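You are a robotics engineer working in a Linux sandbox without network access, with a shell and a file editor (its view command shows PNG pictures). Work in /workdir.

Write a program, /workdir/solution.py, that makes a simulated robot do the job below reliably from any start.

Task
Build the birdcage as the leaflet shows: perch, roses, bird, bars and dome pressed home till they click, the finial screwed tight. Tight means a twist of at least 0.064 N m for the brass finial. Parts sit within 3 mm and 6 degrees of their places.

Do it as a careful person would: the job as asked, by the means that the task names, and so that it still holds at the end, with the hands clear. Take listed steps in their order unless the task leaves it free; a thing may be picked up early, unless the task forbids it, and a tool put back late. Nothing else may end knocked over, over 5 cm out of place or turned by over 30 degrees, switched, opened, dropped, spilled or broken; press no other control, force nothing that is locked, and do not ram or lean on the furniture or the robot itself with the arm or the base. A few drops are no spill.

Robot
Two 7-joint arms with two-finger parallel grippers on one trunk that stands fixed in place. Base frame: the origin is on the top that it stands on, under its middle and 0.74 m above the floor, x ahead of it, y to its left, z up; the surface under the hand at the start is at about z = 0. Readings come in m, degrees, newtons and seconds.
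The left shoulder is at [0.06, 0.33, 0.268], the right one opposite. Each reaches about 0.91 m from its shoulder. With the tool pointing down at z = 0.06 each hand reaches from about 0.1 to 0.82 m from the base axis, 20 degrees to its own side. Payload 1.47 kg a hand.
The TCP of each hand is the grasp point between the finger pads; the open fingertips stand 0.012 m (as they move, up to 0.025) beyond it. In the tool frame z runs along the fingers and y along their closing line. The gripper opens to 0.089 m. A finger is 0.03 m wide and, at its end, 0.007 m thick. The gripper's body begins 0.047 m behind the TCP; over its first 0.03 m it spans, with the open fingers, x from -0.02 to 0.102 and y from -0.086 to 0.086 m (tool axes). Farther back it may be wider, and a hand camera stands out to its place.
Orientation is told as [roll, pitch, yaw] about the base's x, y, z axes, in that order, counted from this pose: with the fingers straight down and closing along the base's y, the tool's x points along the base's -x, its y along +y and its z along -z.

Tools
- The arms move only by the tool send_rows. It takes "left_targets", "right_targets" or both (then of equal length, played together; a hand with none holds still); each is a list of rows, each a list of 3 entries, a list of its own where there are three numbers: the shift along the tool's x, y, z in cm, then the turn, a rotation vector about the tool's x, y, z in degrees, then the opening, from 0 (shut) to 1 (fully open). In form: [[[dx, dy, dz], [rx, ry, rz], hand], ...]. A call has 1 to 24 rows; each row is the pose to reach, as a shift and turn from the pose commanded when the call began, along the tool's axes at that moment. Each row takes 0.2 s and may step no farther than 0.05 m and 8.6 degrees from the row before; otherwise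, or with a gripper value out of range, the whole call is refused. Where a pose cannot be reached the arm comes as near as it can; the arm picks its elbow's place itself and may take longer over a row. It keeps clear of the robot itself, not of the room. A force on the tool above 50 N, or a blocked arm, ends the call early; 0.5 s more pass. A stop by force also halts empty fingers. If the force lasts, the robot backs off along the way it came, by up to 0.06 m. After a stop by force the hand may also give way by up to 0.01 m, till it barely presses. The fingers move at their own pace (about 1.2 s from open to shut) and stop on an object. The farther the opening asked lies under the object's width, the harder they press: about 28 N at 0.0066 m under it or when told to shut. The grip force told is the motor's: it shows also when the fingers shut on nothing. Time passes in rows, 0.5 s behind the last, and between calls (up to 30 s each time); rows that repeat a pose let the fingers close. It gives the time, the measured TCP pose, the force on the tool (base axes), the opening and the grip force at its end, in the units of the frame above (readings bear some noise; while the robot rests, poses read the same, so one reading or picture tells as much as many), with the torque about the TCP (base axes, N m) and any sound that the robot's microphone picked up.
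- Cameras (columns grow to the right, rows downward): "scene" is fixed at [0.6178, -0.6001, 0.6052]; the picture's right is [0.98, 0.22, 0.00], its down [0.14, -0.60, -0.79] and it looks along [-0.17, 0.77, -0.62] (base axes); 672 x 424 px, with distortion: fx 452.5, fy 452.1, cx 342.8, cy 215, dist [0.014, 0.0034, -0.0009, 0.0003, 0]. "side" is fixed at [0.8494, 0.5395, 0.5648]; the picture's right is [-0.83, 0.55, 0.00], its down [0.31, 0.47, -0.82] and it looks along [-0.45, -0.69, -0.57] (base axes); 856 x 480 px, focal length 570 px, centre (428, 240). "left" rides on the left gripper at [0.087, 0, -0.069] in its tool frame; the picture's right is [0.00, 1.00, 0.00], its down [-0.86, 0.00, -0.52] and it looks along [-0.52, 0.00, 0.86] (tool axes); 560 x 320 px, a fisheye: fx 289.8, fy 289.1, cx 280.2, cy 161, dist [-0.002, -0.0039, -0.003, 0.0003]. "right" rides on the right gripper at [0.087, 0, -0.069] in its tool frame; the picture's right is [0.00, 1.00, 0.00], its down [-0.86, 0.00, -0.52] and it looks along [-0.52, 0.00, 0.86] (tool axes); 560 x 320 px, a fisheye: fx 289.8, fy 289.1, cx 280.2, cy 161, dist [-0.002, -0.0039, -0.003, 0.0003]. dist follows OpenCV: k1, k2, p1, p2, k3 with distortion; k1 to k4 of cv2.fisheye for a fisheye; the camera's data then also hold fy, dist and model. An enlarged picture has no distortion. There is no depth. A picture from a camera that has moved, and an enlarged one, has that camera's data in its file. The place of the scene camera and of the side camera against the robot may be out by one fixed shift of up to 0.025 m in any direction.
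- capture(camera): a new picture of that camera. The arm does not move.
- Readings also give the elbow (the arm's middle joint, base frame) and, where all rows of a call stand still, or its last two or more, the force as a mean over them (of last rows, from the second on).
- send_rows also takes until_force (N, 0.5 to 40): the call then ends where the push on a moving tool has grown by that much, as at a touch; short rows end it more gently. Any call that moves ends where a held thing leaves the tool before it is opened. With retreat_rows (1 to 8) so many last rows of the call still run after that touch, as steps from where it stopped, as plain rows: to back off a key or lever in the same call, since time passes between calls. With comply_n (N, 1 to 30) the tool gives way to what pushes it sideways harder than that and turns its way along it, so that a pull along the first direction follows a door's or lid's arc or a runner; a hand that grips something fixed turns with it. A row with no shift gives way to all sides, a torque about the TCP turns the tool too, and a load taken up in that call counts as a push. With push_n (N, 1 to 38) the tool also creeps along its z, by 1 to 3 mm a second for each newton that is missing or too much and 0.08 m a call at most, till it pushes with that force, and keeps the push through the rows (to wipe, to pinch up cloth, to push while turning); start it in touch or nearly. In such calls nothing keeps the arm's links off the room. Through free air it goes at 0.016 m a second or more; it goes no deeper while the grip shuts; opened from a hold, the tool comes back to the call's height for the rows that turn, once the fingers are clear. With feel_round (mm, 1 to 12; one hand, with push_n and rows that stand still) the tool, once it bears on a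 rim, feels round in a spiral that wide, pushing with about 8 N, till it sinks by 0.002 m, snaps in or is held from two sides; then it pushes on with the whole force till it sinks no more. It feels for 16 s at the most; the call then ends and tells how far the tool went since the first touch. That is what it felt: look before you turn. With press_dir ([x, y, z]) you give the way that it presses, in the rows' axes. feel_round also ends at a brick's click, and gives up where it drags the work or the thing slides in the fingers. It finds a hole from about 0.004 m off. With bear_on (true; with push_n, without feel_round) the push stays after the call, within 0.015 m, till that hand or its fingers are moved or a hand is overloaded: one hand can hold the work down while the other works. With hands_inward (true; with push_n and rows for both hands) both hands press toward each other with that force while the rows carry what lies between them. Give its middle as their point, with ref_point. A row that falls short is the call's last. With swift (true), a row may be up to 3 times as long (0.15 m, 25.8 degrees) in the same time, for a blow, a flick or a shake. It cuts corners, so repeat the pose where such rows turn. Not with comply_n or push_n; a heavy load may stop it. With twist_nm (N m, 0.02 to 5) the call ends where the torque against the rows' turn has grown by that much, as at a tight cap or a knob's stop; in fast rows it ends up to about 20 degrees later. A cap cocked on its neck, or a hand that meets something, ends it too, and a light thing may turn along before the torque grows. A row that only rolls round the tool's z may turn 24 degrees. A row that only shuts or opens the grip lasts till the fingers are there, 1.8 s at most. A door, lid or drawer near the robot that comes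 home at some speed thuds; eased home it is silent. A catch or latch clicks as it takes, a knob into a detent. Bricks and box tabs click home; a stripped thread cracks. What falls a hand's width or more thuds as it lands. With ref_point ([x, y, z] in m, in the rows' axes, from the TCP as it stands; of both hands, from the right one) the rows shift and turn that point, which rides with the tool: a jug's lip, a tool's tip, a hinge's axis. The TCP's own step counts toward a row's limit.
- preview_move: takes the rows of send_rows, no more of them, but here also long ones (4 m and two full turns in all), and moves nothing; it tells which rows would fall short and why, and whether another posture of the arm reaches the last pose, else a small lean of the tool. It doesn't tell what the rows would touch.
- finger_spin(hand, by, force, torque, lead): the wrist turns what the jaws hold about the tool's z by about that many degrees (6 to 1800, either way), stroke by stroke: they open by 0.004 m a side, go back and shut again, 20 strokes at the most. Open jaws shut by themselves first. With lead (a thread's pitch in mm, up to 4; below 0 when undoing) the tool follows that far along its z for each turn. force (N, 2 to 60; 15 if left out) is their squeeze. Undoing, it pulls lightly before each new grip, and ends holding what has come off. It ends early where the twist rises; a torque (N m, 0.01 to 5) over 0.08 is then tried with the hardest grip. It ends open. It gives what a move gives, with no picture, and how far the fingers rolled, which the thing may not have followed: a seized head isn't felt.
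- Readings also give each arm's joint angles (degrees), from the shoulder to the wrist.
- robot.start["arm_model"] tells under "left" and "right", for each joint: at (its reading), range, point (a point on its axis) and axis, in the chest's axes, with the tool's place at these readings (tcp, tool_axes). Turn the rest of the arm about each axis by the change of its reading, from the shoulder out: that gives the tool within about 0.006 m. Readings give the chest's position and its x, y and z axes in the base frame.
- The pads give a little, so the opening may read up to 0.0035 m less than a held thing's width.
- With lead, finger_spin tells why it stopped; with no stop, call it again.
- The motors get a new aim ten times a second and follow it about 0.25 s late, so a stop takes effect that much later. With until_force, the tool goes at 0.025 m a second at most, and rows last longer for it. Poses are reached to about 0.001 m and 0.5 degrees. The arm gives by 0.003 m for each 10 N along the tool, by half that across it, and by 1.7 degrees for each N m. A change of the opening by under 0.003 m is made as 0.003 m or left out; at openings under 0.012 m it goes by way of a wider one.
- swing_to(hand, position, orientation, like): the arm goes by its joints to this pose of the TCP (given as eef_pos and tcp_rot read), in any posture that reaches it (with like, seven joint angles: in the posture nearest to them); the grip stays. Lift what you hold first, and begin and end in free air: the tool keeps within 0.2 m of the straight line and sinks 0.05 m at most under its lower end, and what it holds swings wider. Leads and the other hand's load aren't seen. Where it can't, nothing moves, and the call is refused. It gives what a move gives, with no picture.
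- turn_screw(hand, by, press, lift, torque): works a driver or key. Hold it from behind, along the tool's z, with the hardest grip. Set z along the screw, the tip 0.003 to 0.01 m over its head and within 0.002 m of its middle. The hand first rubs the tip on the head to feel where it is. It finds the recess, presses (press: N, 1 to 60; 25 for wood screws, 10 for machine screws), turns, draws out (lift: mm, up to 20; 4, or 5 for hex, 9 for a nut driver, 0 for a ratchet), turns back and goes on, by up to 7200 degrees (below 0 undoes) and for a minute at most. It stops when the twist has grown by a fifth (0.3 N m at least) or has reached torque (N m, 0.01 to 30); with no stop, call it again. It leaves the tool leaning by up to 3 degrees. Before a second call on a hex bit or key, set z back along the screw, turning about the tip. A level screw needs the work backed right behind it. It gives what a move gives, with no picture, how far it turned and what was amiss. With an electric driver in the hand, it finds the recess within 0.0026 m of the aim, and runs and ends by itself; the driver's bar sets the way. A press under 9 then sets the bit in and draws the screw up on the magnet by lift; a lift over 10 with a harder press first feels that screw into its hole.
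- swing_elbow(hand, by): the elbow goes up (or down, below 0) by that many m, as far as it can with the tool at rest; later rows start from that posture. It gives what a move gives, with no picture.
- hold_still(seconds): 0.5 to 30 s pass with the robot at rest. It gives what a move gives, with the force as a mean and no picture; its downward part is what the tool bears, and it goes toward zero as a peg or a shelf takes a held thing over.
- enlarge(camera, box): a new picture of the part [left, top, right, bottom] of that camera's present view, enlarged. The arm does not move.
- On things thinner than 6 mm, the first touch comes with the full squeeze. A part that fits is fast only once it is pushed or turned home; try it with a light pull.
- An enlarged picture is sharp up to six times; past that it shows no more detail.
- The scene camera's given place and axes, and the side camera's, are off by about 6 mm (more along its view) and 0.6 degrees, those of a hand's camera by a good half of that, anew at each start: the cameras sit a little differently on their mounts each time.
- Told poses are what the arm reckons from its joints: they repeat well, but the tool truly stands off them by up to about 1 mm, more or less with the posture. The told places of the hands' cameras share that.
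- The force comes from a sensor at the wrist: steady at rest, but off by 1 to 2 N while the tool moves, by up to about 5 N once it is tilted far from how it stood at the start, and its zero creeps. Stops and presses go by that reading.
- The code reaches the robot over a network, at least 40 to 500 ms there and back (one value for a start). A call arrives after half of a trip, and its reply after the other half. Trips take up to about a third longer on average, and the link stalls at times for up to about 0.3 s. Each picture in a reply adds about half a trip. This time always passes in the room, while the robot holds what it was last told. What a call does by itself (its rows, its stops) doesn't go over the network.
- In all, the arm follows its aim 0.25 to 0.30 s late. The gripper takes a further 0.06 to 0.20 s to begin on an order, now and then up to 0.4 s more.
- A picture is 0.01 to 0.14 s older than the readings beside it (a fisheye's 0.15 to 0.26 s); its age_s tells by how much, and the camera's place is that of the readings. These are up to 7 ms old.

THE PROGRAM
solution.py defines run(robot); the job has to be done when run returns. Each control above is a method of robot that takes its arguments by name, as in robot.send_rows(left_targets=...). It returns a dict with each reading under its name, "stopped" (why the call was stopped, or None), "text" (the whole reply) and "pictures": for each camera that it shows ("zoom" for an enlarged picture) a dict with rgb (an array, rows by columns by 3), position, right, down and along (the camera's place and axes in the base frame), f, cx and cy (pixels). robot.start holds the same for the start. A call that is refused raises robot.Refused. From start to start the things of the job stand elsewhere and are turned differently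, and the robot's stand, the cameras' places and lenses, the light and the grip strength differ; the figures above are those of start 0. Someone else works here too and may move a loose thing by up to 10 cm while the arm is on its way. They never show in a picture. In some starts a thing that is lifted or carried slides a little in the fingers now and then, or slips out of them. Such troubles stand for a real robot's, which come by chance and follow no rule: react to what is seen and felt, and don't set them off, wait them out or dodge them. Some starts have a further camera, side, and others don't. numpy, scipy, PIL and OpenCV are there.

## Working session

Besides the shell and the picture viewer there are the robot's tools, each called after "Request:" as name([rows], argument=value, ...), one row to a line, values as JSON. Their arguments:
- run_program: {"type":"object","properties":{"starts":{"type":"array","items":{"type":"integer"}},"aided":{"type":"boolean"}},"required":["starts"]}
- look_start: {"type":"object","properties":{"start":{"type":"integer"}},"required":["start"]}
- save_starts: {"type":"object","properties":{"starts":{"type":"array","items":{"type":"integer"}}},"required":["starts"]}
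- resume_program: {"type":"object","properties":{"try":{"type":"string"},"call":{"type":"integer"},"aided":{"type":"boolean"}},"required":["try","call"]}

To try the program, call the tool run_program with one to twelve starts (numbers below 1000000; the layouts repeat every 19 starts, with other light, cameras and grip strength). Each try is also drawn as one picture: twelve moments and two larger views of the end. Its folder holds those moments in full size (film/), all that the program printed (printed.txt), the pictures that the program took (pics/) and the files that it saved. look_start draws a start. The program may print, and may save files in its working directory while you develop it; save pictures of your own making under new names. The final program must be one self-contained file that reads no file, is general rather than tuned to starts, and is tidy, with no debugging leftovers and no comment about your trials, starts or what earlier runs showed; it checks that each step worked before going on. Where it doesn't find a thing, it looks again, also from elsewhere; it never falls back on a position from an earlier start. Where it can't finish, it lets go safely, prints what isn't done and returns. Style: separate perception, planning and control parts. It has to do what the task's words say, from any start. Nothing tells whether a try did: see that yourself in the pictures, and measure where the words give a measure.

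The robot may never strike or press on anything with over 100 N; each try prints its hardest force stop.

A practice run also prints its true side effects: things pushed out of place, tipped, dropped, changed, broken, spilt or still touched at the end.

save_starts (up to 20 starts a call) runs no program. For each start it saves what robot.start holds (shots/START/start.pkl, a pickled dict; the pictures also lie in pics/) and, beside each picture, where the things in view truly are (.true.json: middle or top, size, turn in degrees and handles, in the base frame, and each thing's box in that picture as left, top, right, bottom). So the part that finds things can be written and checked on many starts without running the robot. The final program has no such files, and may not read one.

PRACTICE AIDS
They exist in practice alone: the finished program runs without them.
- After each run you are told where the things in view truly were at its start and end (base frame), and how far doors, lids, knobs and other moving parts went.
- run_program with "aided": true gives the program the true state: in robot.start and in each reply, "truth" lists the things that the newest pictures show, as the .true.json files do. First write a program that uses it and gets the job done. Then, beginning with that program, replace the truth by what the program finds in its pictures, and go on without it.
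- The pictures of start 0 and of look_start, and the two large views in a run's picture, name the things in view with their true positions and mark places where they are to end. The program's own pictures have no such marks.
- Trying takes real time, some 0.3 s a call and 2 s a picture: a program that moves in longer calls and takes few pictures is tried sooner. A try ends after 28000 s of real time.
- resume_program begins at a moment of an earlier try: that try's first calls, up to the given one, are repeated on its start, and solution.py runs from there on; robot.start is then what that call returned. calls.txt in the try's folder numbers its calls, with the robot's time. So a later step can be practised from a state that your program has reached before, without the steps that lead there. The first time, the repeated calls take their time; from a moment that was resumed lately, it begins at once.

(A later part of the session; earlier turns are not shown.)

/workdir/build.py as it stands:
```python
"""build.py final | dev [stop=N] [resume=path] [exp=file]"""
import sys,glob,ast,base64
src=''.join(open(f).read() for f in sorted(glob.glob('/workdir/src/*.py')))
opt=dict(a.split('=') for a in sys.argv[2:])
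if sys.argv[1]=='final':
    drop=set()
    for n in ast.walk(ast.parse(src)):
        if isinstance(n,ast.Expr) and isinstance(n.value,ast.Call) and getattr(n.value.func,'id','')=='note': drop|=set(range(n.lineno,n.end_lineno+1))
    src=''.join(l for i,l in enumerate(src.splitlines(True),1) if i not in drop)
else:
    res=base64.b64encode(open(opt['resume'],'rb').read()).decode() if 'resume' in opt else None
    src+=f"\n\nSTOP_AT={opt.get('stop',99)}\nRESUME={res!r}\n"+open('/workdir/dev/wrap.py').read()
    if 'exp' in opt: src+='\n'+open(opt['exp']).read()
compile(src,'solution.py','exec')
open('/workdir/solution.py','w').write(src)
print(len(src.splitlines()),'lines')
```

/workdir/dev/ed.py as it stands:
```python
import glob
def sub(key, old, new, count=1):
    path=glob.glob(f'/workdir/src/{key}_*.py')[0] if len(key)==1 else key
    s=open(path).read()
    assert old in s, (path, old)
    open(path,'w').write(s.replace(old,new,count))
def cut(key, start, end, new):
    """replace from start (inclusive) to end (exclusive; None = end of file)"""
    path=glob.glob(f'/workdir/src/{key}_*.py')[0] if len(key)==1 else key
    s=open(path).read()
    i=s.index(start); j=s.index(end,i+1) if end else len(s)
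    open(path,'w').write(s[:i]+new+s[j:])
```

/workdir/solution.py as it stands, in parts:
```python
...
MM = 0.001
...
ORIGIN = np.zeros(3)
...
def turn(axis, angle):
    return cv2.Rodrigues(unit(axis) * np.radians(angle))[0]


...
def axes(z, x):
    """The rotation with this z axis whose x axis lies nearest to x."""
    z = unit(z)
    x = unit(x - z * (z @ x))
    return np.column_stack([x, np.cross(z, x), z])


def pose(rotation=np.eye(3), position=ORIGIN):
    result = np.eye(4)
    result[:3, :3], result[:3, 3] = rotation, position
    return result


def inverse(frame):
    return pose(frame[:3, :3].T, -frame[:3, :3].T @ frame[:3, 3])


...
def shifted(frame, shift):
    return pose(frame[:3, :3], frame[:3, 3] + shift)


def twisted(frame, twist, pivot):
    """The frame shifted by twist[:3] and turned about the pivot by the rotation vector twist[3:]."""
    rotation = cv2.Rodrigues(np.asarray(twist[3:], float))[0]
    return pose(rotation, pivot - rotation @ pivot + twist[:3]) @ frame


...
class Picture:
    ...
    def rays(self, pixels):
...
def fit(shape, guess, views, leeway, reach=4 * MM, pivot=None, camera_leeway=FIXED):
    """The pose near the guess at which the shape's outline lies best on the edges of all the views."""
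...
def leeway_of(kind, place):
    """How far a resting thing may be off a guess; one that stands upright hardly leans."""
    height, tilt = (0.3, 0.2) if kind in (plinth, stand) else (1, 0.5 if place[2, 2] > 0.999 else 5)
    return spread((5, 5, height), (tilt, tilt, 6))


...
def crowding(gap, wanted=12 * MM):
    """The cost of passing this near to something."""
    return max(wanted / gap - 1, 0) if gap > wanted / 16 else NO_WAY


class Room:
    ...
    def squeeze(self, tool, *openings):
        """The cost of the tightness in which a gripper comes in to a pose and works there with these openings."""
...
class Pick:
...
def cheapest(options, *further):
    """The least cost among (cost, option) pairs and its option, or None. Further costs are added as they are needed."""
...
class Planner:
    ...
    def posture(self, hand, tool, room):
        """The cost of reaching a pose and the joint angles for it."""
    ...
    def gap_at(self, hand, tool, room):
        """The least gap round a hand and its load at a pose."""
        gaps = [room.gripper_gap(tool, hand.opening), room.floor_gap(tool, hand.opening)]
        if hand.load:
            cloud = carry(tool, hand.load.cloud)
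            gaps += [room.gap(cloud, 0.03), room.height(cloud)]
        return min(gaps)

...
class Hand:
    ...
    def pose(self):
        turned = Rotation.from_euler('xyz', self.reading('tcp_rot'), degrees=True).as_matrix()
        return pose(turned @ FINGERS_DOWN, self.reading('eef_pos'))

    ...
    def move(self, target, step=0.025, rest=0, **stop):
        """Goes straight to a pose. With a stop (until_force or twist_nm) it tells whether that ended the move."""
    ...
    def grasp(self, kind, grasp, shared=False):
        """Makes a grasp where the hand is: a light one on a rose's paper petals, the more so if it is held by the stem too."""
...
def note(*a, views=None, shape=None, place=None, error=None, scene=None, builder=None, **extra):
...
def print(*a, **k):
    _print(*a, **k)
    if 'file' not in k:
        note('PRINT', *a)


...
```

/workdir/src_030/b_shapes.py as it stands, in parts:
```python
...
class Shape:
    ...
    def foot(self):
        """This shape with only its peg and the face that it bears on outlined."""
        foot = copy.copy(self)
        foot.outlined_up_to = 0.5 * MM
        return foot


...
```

```bash
cd /workdir && cp -r src /tmp/src_055 && cat src/a_geometry.py src/c_vision.py
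```

```text
"""Builds the birdcage: perch, roses, bird, bars, ring, dome and finial, in the leaflet's order.

The file has six parts: geometry, the shapes of the parts, perception, planning, control and the job.
Lengths are in metres and angles in degrees, except in the shapes, which are given in millimetres.
"""
import contextlib
import copy
import functools
import heapq
import itertools
from dataclasses import dataclass, replace

import cv2
import numpy as np
from scipy.spatial import cKDTree
from scipy.spatial.transform import Rotation
from scipy.stats import theilslopes

# ======================================================================================================
# Geometry: a pose is a 4 x 4 matrix
# ======================================================================================================

MM = 0.001
X, Y, Z = np.eye(3)
ORIGIN = np.zeros(3)
FINGERS_DOWN = np.diag([-1.0, 1.0, -1.0])


def unit(vector):
    vector = np.asarray(vector, float)
    return vector / np.linalg.norm(vector)


def turn(axis, angle):
    return cv2.Rodrigues(unit(axis) * np.radians(angle))[0]


def turn_vector(rotation):
    return Rotation.from_matrix(rotation).as_rotvec()


def heading(angle):
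    return turn(Z, angle)[:, 0]


def bearing(vector):
    return np.degrees(np.arctan2(vector[1], vector[0]))


def angle_between(a, b):
    return np.degrees(np.arccos(np.clip(unit(a) @ unit(b), -1, 1)))


def axes(z, x):
    """The rotation with this z axis whose x axis lies nearest to x."""
    z = unit(z)
    x = unit(x - z * (z @ x))
    return np.column_stack([x, np.cross(z, x), z])


def pose(rotation=np.eye(3), position=ORIGIN):
    result = np.eye(4)
    result[:3, :3], result[:3, 3] = rotation, position
    return result


def inverse(frame):
    return pose(frame[:3, :3].T, -frame[:3, :3].T @ frame[:3, 3])


def carry(frame, points):
    return np.asarray(points) @ frame[:3, :3].T + frame[:3, 3]


def shifted(frame, shift):
    return pose(frame[:3, :3], frame[:3, 3] + shift)


def twisted(frame, twist, pivot):
    """The frame shifted by twist[:3] and turned about the pivot by the rotation vector twist[3:]."""
    rotation = cv2.Rodrigues(np.asarray(twist[3:], float))[0]
    return pose(rotation, pivot - rotation @ pivot + twist[:3]) @ frame


def twist_to(start, end):
    """The shift and the rotation vector, about the start's origin, that lead from one pose to another."""
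    return np.r_[end[:3, 3] - start[:3, 3], turn_vector(end[:3, :3] @ start[:3, :3].T)]


def turned_from(start, end):
    """How far one pose is turned against another, clockwise as seen from above: from -45 to 315 degrees."""
    return (bearing(start[:3, 0]) - bearing(end[:3, 0]) + 45) % 360 - 45


def between(start, end, share):
    return twisted(start, twist_to(start, end) * share, start[:3, 3])


def fingers_down(position, yaw):
    return pose(turn(Z, yaw) @ FINGERS_DOWN, position)


def backed(tool, distance):
    return shifted(tool, -distance * tool[:3, 2])


# ======================================================================================================
# Perception, part 1: pictures, and fitting the outline of a shape to the edges in them
# ======================================================================================================

DIRECTIONS = 12       # edge directions told apart when searching
CLEAR_EDGE = 2.0      # change of colour per pixel from which on an edge counts in full
COLOURS = (           # log(red / green) and log(blue / green), less those of the pink board
    ('pink', 0, 0), ('pink', 0.09, -0.01), ('mint', -0.35, -0.08), ('mint', -0.33, -0.03), ('white', -0.22, -0.05),
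    ('white', -0.13, -0.09), ('white', -0.275, -0.02), ('blue', -0.44, 0.09), ('mauve', -0.07, 0.22), ('mauve', 0.1, 0.14),
    ('mauve', 0.1, 0.35), ('green', -0.33, -0.52), ('wood', -0.07, -0.28), ('wood', 0.04, -0.38), ('brass', 0, -0.8))
PALE = 'white', 'mint'     # what an overexposed pixel may be


def hues(rgb):
    logs = np.log(cv2.GaussianBlur(rgb.astype(np.float32), (0, 0), 0.8) + 4)
    return logs[..., ::2] - logs[..., 1:2]


def board_hue(rgb, expected=None):
    """The hue of the pink board in a picture, which stands for the cast of the camera and the light.

    With none expected, the board has to fill a good part of the picture.
    """
    seen = hues(rgb)[::3, ::3].reshape(-1, 2)
    if expected is None:
        expected = np.median(seen[seen.sum(1) > np.percentile(seen.sum(1), 70)], axis=0)
    pinkish = np.all(np.abs(seen - expected - (0.03, -0.02)) < (0.17, 0.14), axis=1)
    return np.median(seen[pinkish], axis=0) if pinkish.mean() > 0.08 else expected


class Picture:
    """The colours and the edges of one picture, and the lens that took it."""

    def __init__(self, data, cast):
        lab = cv2.cvtColor(data['rgb'].astype(np.float32) / 255, cv2.COLOR_RGB2Lab)
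        self.size = np.array(lab.shape[1::-1])
        self.focal = np.array([data['f'], data.get('fy', data['f'])])
        self.centre = np.array([data['cx'], data['cy']])
        self.fisheye = np.array(data['dist']) if data.get('model') == 'fisheye' else None
        self.smooth = cv2.GaussianBlur(lab * np.float32([1, 2, 2]), (0, 0), 0.9)
        red, blue = np.moveaxis(hues(data['rgb']) - np.float32(cast), 2, 0)
        self._colours = np.uint8(np.argmin([(red - colour[1]) ** 2 + (blue - colour[2]) ** 2 for colour in COLOURS], axis=0))
        self._overexposed = (data['rgb'][..., 1] > 248) & (self._colours != [colour[0] for colour in COLOURS].index('blue'))
        self._edges = {}

    def coloured(self, names):
        return np.array([colour[0] in names.split() for colour in COLOURS])[self._colours] | self._overexposed & (names in PALE)

    def bent(self, angle):
        return angle * np.polyval(np.r_[self.fisheye[::-1], 1], angle ** 2)

    def project(self, points):
        if self.fisheye is None:
            flat = points[:, :2] / np.maximum(points[:, 2:], MM)
        else:
            across = np.maximum(np.hypot(points[:, 0], points[:, 1]), 1e-9)
            flat = points[:, :2] * (self.bent(np.minimum(np.arctan2(across, points[:, 2]), 1.4)) / across)[:, None]
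        return flat * self.focal + self.centre

    def rays(self, pixels):
        flat = (pixels - self.centre) / self.focal
        if self.fisheye is not None:
            angle = seen = np.maximum(np.linalg.norm(flat, axis=1), 1e-9)
            for _ in range(4):
                angle = angle + seen - self.bent(angle)
            flat = flat * (np.tan(angle) / seen)[:, None]
        return np.column_stack([flat, np.ones(len(flat))])

    def contains(self, pixels, margin=2):
        return np.all((pixels >= margin) & (pixels < self.size - margin - 1), axis=-1)

    def edges(self, cell):
        """For each direction, how clear (0 to 255) an edge across it lies in each cell of so many pixels."""
        if cell not in self._edges:
            dx, dy = (cv2.Sobel(self.smooth, -1, *order, scale=1 / 8) for order in ((1, 0), (0, 1)))
            xx, xy, yy = (cv2.blur((a * b).sum(2), (3, 3)) for a, b in ((dx, dx), (dx, dy), (dy, dy)))
            strength = np.sqrt(np.abs(xx + yy)) + 1e-6
            cosine, sine = (xx - yy) / strength ** 2, 2 * xy / strength ** 2
            maps = []
            for angle in np.arange(DIRECTIONS) * 2 * np.pi / DIRECTIONS:
                agrees = np.clip(3 * (cosine * np.float32(np.cos(angle)) + sine * np.float32(np.sin(angle))) - 1.6, 0, 1)
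                clear = agrees * strength ** 2 / (strength ** 2 + CLEAR_EDGE ** 2)
                maps.append(np.uint8(255 * cv2.blur(clear, (cell | 1, cell | 1))[::cell, ::cell] + 0.5))
            self._edges[cell] = np.array(maps)
        return self._edges[cell]


@dataclass
class View:
    """A picture, the pose of its camera, and a mask of what stands in front of the things looked for."""
    picture: Picture
    camera: np.ndarray
    hidden: np.ndarray

    def project(self, points):
        return self.picture.project(carry(inverse(self.camera), np.atleast_2d(points)))

    def pixel_size(self, point):
        return np.linalg.norm(point - self.camera[:3, 3]) / self.picture.focal[0]

    def shows(self, pixels):
        return self.picture.contains(pixels) & (looked_up(self.hidden, pixels) == 0)

    def ray(self, pixel):
        return unit(self.camera[:3, :3] @ self.picture.rays(pixel[None])[0])

    def relative_to(self, frame):
        return replace(self, camera=inverse(frame) @ self.camera)

    def silhouette(self, solids, place, depth=np.inf):
        mask = np.zeros(self.hidden.shape, np.uint8)
        for solid in solids:
            local = carry(inverse(self.camera) @ place, solid)
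            local = local[(local[:, 2] > 5 * MM) & (np.linalg.norm(local, axis=1) < depth)]
            if len(local) > 2:
                hull = cv2.convexHull(np.clip(self.picture.project(local), -9000, 9000).astype(np.float32))
                cv2.fillConvexPoly(mask, np.round(hull * 16).astype(np.int32), 1, shift=4)
        return mask

    def behind(self, solids, place, margin=1.5 * MM, depth=np.inf):
        """This view, with these solids, as far as they are nearer than depth, added to what hides."""
        width = 2 * int(margin / self.pixel_size(place[:3, 3]) + 1.5) + 1
        return replace(self, hidden=self.hidden | cv2.dilate(self.silhouette(solids, place, depth), np.ones((width, width))))


def looked_up(image, pixels):
    columns, rows = np.moveaxis(np.clip(np.round(pixels).astype(int), 0, np.array(image.shape[1::-1]) - 1), -1, 0)
    return image[rows, columns]


def sampled(image, pixels):
    return cv2.remap(image, pixels.astype(np.float32), None, cv2.INTER_LINEAR, borderMode=cv2.BORDER_REPLICATE)


def along_polygon(points, pixels, spacing):
    """Evenly spaced places on a closed polygon: their points in space, their pixels and their normals."""
    sides = np.roll(pixels, -1, 0) - pixels
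    lengths = np.linalg.norm(sides, axis=1) + 1e-9
    ends = np.cumsum(lengths)
    places = np.arange(spacing / 2, ends[-1], spacing)
    side = np.searchsorted(ends, places)
    share = (1 - (ends[side] - places) / lengths[side])[:, None]
    return (points[side] + share * (np.roll(points, -1, 0) - points)[side], pixels[side] + share * sides[side],
            sides[side, ::-1] * (1, -1) / lengths[side, None])


def border(solids, local, view, spacing):
    """The curve round the silhouette of solids that have this pose in the camera's frame."""
    covered, borders = np.zeros(view.hidden.shape, np.uint8), []
    for solid in solids:
        pixels = np.clip(view.picture.project(carry(local, solid)), -2000, 2000)
        hull = cv2.convexHull(pixels.astype(np.float32), returnPoints=False)[:, 0]
        cv2.fillConvexPoly(covered, np.round(pixels[hull] * 16).astype(np.int32), 1, shift=4)
        borders.append(along_polygon(solid[hull], pixels[hull], spacing))
    return chosen(joined(borders), lambda _, pixels, normals: looked_up(covered, pixels + 2 * normals) == 0)


def outline(shape, place, view):
    """The visible curves of a shape, each as points in its own frame, their pixels and their normals."""
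    local = inverse(view.camera) @ place
    spacing = max(2.0, 0.5 * MM / view.pixel_size(carry(place, shape.middle)))
    curves = []
    for centre, radii in shape.rings:
        if inverse(local)[2, 3] > centre[2]:
            circles = [circle(radius, 0, 48 if radius < 20 * MM else 128) + centre for radius in radii]
            curves.append(joined([along_polygon(points, view.picture.project(carry(local, points)), spacing)
                                  for points in circles]))
    if not (curves and shape.known_by_rings):
        curves.append(border(shape.solids, local, view, spacing))
    return [chosen(curve, lambda points, pixels, _: view.shows(pixels) & shape.outlined(points)) for curve in curves]


def joined(curves):
    return tuple(map(np.vstack, zip(*curves)))


def chosen(curve, test):
    keep = test(*curve)
    return tuple(column[keep] for column in curve)


def best_shift(view, pixels, normals, reach, pixel_size):
    """The shift in the picture, up to reach, that lays most of an outline on edges, and how much it lays."""
    cell = int(np.clip(0.6 * MM / pixel_size, 1, 4))
    maps = view.picture.edges(cell)
    every = max(1, len(pixels) // 200)
    steps = np.arange(-int(reach / pixel_size / cell + 1), int(reach / pixel_size / cell + 1) + 1)
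    direction = np.round(np.arctan2(normals[::every, 1], normals[::every, 0]) / np.pi * DIRECTIONS).astype(int)
    cells = np.round(pixels[::every] / cell).astype(int)
    columns = np.clip(cells[:, 0, None, None] + steps[None, None, :], 0, maps.shape[2] - 1)
    rows = np.clip(cells[:, 1, None, None] + steps[None, :, None], 0, maps.shape[1] - 1)
    scores = maps[direction[:, None, None] % DIRECTIONS, rows, columns].mean(0) / 255
    row, column = np.unravel_index(np.argmax(scores), scores.shape)
    return steps[[column, row]] * cell, scores[row, column]


def nearest_edges(view, pixels, normals, reach):
    """How far along each normal the clearest near edge lies (pixels), and how clear it is (0 to 1)."""
    steps = np.arange(-int(2 * reach) - 3, int(2 * reach) + 4) / 2
    across = pixels[:, None] + steps[:, None] * normals[:, None]
    sideways = (normals[:, ::-1] * (1, -1))[:, None]
    left, middle, right = (sampled(view.picture.smooth, across + side * sideways) for side in (-1.5, 0, 1.5))
    profile = (left + middle + right) / 3
    change = np.linalg.norm(profile[:, 2:] - profile[:, :-2], axis=2)
    askew = np.linalg.norm(left - right, axis=2)[:, 1:-1] / 3
    inner = change[:, 1:-1]
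    peaks = (inner >= change[:, :-2]) & (inner > change[:, 2:])
    worth = np.maximum(inner - askew[:, 1:-1], 0) * peaks
    best = np.argmax(np.sqrt(worth) * np.exp(-0.5 * (steps[2:-2] / reach) ** 2), axis=1)
    index = np.arange(len(best))
    before, peak, after = (change[index, best + step] for step in range(3))
    offset = steps[2:-2][best] + np.clip(0.25 * (after - before) / np.maximum(2 * peak - before - after, 1e-6), -0.5, 0.5)
    worth = worth[index, best]
    return offset, worth ** 2 / (worth ** 2 + CLEAR_EDGE ** 2)


def spread(shift, tilt):
    """How far a pose may be off: shifts in mm and turns in degrees, each one number or one per axis."""
    return np.r_[np.broadcast_to(shift, 3) * MM, np.radians(np.broadcast_to(tilt, 3))]


FIXED = spread(1e-3, 1e-3)


@dataclass
class Fit:
    place: np.ndarray
    score: float                  # the share of the visible outline that lies on edges
    camera_error: np.ndarray      # a correction that all the cameras share, in their own axes


def fit(shape, guess, views, leeway, reach=4 * MM, pivot=None, camera_leeway=FIXED):
    """The pose near the guess at which the shape's outline lies best on the edges of all the views."""
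    pivot = carry(guess, shape.middle) if pivot is None else pivot
    scale = np.r_[leeway, camera_leeway]
    free = np.flatnonzero(scale > np.r_[FIXED, FIXED])
    state = np.zeros(12)

    def placed(state):
        values = state * scale
        return twisted(guess, values[:6], pivot), twisted(np.eye(4), values[6:], ORIGIN)

    def misses(state, matches):
        place, error = placed(state)
        return np.concatenate([
            ((view.picture.project(carry(inverse(view.camera @ error) @ place, points)) - pixels) * normals).sum(1) / noise
            for view, points, pixels, normals, _, noise in matches])

    def matched(stage):
        place, error = placed(state)
        for view in views:
            seen, size = replace(view, camera=view.camera @ error), view.pixel_size(pivot)
            curves = outline(shape, place, seen)
            for points, pixels, normals in curves if stage == 'by curve' else [joined(curves)]:
                if len(points) < 10:
                    continue
                if stage in ('as a whole', 'by curve'):
                    shift, _ = best_shift(seen, pixels, normals, reach if stage == 'as a whole' else 2.5 * MM, size)
                    yield view, points, pixels + shift, normals, np.ones(len(points)), max(MM / size, 2)
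                else:
                    width = max(stage / size, 1.5)
                    offsets, clear = nearest_edges(seen, pixels, normals, width)
                    yield view, points, pixels + offsets[:, None] * normals, normals, clear, width / 2

    for stage in ['as a whole', 'by curve' if shape.known_by_rings else 1.5 * MM, MM, 0.7 * MM, 0.5 * MM, 0.35 * MM]:
        matches = list(matched(stage))
        if not matches:
            return Fit(guess, 0.0, np.eye(4))
        clear = np.concatenate([match[4] for match in matches])
        for step in range(3):
            miss = misses(state, matches)
            if step == 0:
                slopes = np.column_stack([misses(state + 1e-3 * np.eye(12)[i], matches) - miss for i in free]) / 1e-3
            weights = 0.2 * clear / (1 if step == 0 and isinstance(stage, str) else 1 + miss ** 2) ** 2
            state[free] -= np.linalg.solve(slopes.T @ (slopes * weights[:, None]) + np.eye(len(free)),
                                           slopes.T @ (weights * miss) + state[free])
    on_edges = clear * (np.abs(misses(state, matches)) < 2)
    place, error = placed(state)
    return Fit(place, on_edges.mean(), error)


def fit_round(shape, guess, views, leeway, reach):
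    """A fit from several turns about the shape's axis: a few degrees lay one edge of a thin rib on its other edge."""
    return max((fit(shape, guess @ pose(turn(Z, angle)), views, leeway, reach) for angle in range(-20, 21, 4)),
               key=lambda result: result.score)
```

```bash
cd /workdir && python3 build.py final && (python3 -m pyflakes solution.py 2>&1 | head; python3 - <<'EOF'
import ast,re,collections
src=open('/workdir/solution.py').read(); t=ast.parse(src)
words=collections.Counter(re.findall(r'[A-Za-z_]\w*',re.sub(r'"""[\s\S]*?"""|#.*','',src)))
names=set()
for n in ast.walk(t):
    if isinstance(n,(ast.FunctionDef,ast.ClassDef)): names.add(n.name)
    elif isinstance(n,ast.Name) and isinstance(n.ctx,ast.Store): names.add(n.id)
    elif isinstance(n,ast.Attribute) and isinstance(n.ctx,ast.Store): names.add(n.attr)
    elif isinstance(n,ast.arg): names.add(n.arg)
    elif isinstance(n,ast.alias): names.add(n.asname or n.name)
print('once:',sorted(x for x in names if words[x]<2))
# unused locals / args per function
for f in ast.walk(t):
    if isinstance(f,ast.FunctionDef):
        st={n.id for n in ast.walk(f) if isinstance(n,ast.Name) and isinstance(n.ctx,ast.Store)}|{a.arg for a in f.args.args}
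        ld={n.id for n in ast.walk(f) if isinstance(n,ast.Name) and isinstance(n.ctx,ast.Load)}
        u=st-ld-{'_','self'}
        if u: print(f.name,u)
print('long lines',[(i,len(l)) for i,l in enumerate(src.splitlines(),1) if len(l)>132])
print(re.findall(r'.*(?:note|open\(|trial|pickle|debug).*',src))
EOF
)
```

```text
2307 lines
python3.13: No module named pyflakes
once: ['run']
long lines [(676, 136), (712, 148), (717, 142), (986, 133), (1437, 133), (1486, 136), (1537, 134)]
['    """Poses near a point, in any attitude, in which the kind best covers its colour; found by trial and selection."""']
```

```bash
cd /workdir && awk 'length>130{print FILENAME": "FNR": "$0}' src/*.py | grep -v "note("
```

```text
src/d_finding.py: 102:         np.put_along_axis(covered, np.int32(np.clip(points @ np.float32(plane / cell) + 24.5, 0, 48)) @ np.int32([49, 1]), True, axis=1)
src/d_finding.py: 138:                 _, turns, shifts = cv2.solveP3P(holes[:3], view.picture.rays(spots[list(triple)])[:, :2].copy(), np.eye(3), None, cv2.SOLVEPNP_AP3P)
src/d_finding.py: 143:         return sum(np.exp(-(tree.query(view.project(carry(place, holes)))[0] * size / (4 * MM)) ** 2).sum() for view, tree, size in sightings)
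src/d_finding.py: 412:             result = max((fit(shape, place, views, leeway_of(kind, place) if leeway is None else leeway, reach) for place in places),
src/e_planning.py: 251:     return [(5 * height + (abs(yaw) + abs(lean)) / 60, pose(turn(Z, yaw) @ turn(Y, lean) @ axes(-side * Y, -Z), (0.46, 0, height)))
src/e_planning.py: 346:         """Of the loose things of a kind, the one that is in the way or else easiest to take, and the Pick for it if there is one."""
src/e_planning.py: 382:         _, other = cheapest(options, lambda post: crowding(self.gap_at(hand, post, room), 0.02) + self.posture(hand, post, room)[0])
src/e_planning.py: 395:                     options.append((grasp.cost + cramp + cost, (spot @ meeting, Pick(taker, grasp, spot @ meeting @ local, spread_to))))
src/e_planning.py: 397:                         lambda option: room.squeeze(option[0], opening + 12 * MM) + room.squeeze(option[1].tool, option[1].opening),
src/e_planning.py: 423:         return cheapest(options, lambda place: room.squeeze(shifted(place @ inverse(grip), 4 * MM * Z), opening, opening + 8 * MM),
src/e_planning.py: 446:             shown = [pose(lean @ turn(Z, side * roll) @ FINGERS_DOWN, point) @ pose(position=-foot[2] * Z) for roll in (40, 140, 240)]
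src/f_control.py: 212:         return any(self.move(twisted(self.aim, np.r_[ORIGIN, -np.radians(angle / count) * Z], axis), **stop) for _ in range(count))
```

```bash
cd /workdir && PYTHONPATH=dev python3 - <<'EOF'
from ed import *
sub('d',"found by trial and selection.","found by random search.")
sub('d','''        np.put_along_axis(covered, np.int32(np.clip(points @ np.float32(plane / cell) + 24.5, 0, 48)) @ np.int32([49, 1]), True, axis=1)
''','''        cells = np.int32(np.clip(points @ np.float32(plane / cell) + 24.5, 0, 48))
        np.put_along_axis(covered, cells @ np.int32([49, 1]), True, axis=1)
''')
sub('d','''                _, turns, shifts = cv2.solveP3P(holes[:3], view.picture.rays(spots[list(triple)])[:, :2].copy(), np.eye(3), None, cv2.SOLVEPNP_AP3P)
''','''                rays = view.picture.rays(spots[list(triple)])[:, :2].copy()
                _, turns, shifts = cv2.solveP3P(holes[:3], rays, np.eye(3), None, cv2.SOLVEPNP_AP3P)
''')
sub('d','''(4 * MM)) ** 2).sum() for view, tree, size in sightings)''','''(4 * MM)) ** 2).sum()
                   for view, tree, size in sightings)''')
sub('d','''            result = max((fit(shape, place, views, leeway_of(kind, place) if leeway is None else leeway, reach) for place in places),
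                         key=lambda fit: fit.score)''','''            result = max((fit(shape, place, views, leeway_of(kind, place) if leeway is None else leeway, reach)
                          for place in places), key=lambda fit: fit.score)''')
sub('e','''    return [(5 * height + (abs(yaw) + abs(lean)) / 60, pose(turn(Z, yaw) @ turn(Y, lean) @ axes(-side * Y, -Z), (0.46, 0, height)))
''','''    return [(5 * height + (abs(yaw) + abs(lean)) / 60,
             pose(turn(Z, yaw) @ turn(Y, lean) @ axes(-side * Y, -Z), (0.46, 0, height)))
''')
sub('e',"the one that is in the way or else easiest to take, and the Pick for it if there is one.","the one that is in the way or else easiest to take, and its Pick or None.")
sub('e','''        _, other = cheapest(options, lambda post: crowding(self.gap_at(hand, post, room), 0.02) + self.posture(hand, post, room)[0])
''','''        _, other = cheapest(options,
                            lambda post: crowding(self.gap_at(hand, post, room), 0.02) + self.posture(hand, post, room)[0])
''')
sub('e','''                    options.append((grasp.cost + cramp + cost, (spot @ meeting, Pick(taker, grasp, spot @ meeting @ local, spread_to))))
''','''                    tool = spot @ meeting
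                    options.append((grasp.cost + cramp + cost, (tool, Pick(taker, grasp, tool @ local, spread_to))))
''')
sub('e','''                        lambda option: room.squeeze(option[0], opening + 12 * MM) + room.squeeze(option[1].tool, option[1].opening),
''','''                        lambda option: (room.squeeze(option[0], opening + 12 * MM)
                                        + room.squeeze(option[1].tool, option[1].opening)),
''')
sub('e','''        return cheapest(options, lambda place: room.squeeze(shifted(place @ inverse(grip), 4 * MM * Z), opening, opening + 8 * MM),
''','''        return cheapest(options,
                        lambda place: room.squeeze(shifted(place @ inverse(grip), 4 * MM * Z), opening, opening + 8 * MM),
''')
sub('e','''@ pose(position=-foot[2] * Z) for roll in (40, 140, 240)]''','''@ pose(position=-foot[2] * Z)
                     for roll in (40, 140, 240)]''')
sub('f','''        return any(self.move(twisted(self.aim, np.r_[ORIGIN, -np.radians(angle / count) * Z], axis), **stop) for _ in range(count))
''','''        twist = np.r_[ORIGIN, -np.radians(angle / count) * Z]
        return any(self.move(twisted(self.aim, twist, axis), **stop) for _ in range(count))
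''')
EOF
python3 build.py final && grep -n "^class Scene" -A12 solution.py && grep -n "for above, beyond" -B3 -A8 solution.py && grep -n "except Mishap as refusal" -A3 solution.py && grep -n "def attempt" -A18 solution.py && grep -n "if self.opening < self.asked" -A3 solution.py; grep -n "def firm_up" -A4 solution.py
```

```text
2317 lines
845:class Scene:
846-    """What is known of the table: the board, the leaflet, the loose things and what is built so far."""
847-
848-    def __init__(self):
849-        self.table = TABLE                    # the corners of the part of that area that is table
850-        self.board = pose(), np.zeros(2)      # its pose, and half its size
851-        self.leaflet = (0, 0), 0, 0           # the line of its foot (x by y), and its least and greatest y
852-        self.known = False                    # whether the things are still thought to be where they were seen
853-        self.loose = []
854-        self.plinth = None
855-        self.built = []                       # the fitted things, with their places told in the plinth's frame
856-
857-    def cage(self):
1912-    def travel(self, hand, tool):
1913-        """Takes a hand to a pose, if need be by way of its resting place."""
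1914-        def went(aim):
1915:            for above, beyond, joints in self.plan.routes(hand, aim):
1916-                hand.move(above)
1917-                if hand.swing(beyond, joints):
1918-                    hand.move(aim)
1919-                    return True
1920-            return False
1921-
1922-        if tool is None:
1923-            raise Mishap(f'the {hand.name} hand has no room')
1750:        except Mishap as refusal:
1751-            return False
1752-        self.aim = self.pose if stopped else tool
1753-        self.check_load()
2280:    def attempt(self, action, *arguments):
2281-        """Tells whether an action worked, and prints what went wrong if it didn't."""
2282-        try:
2283-            action(*arguments)
2284-        except (Mishap, ValueError) as mishap:      # the latter comes from a picture or a plan with too little in it
2285-            print(f'{mishap}.'.capitalize())
2286-            if isinstance(mishap, Loss):
2287-                self.scene.known = False
2288-                self.fallen.add(STEPS[len(self.scene.built)][0])
2289-            if action != self.draw_back:
2290-                self.attempt(self.draw_back)
2291-            if isinstance(mishap, BadGrip):
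2292-                self.attempt(self.put_down)
2293-            return False
2294-        return True
2295-
2296-    def next_step(self):
2297-        if not self.scene.known:
2298-            self.survey()
1765:        if self.opening < self.asked - 2 * MM or self.holds() and self.reading('gripper_force') < 2:
1766-            self.link.call('hold_still', seconds=0.7)
1767-
1768-    def grip_lightly(self, first, enough):
1784:    def firm_up(self):
1785-        if self.reading('gripper_force') < 9:
1786-            self.grip(self.asked - LEAST_GRIP_STEP)
1787-
1788-    def grasp(self, kind, grasp, shared=False):
```

```bash
cd /workdir && PYTHONPATH=dev python3 - <<'EOF'
from ed import *
sub('f','''        except Mishap as refusal:
            note('refused', refusal)
''','''        except Mishap:
            note('refused')
''')
EOF
python3 build.py final && rm -rf /tmp/src_056 && cp -r src /tmp/src_056 && cp solution.py /tmp/final_056.py
```

```text
2317 lines
```

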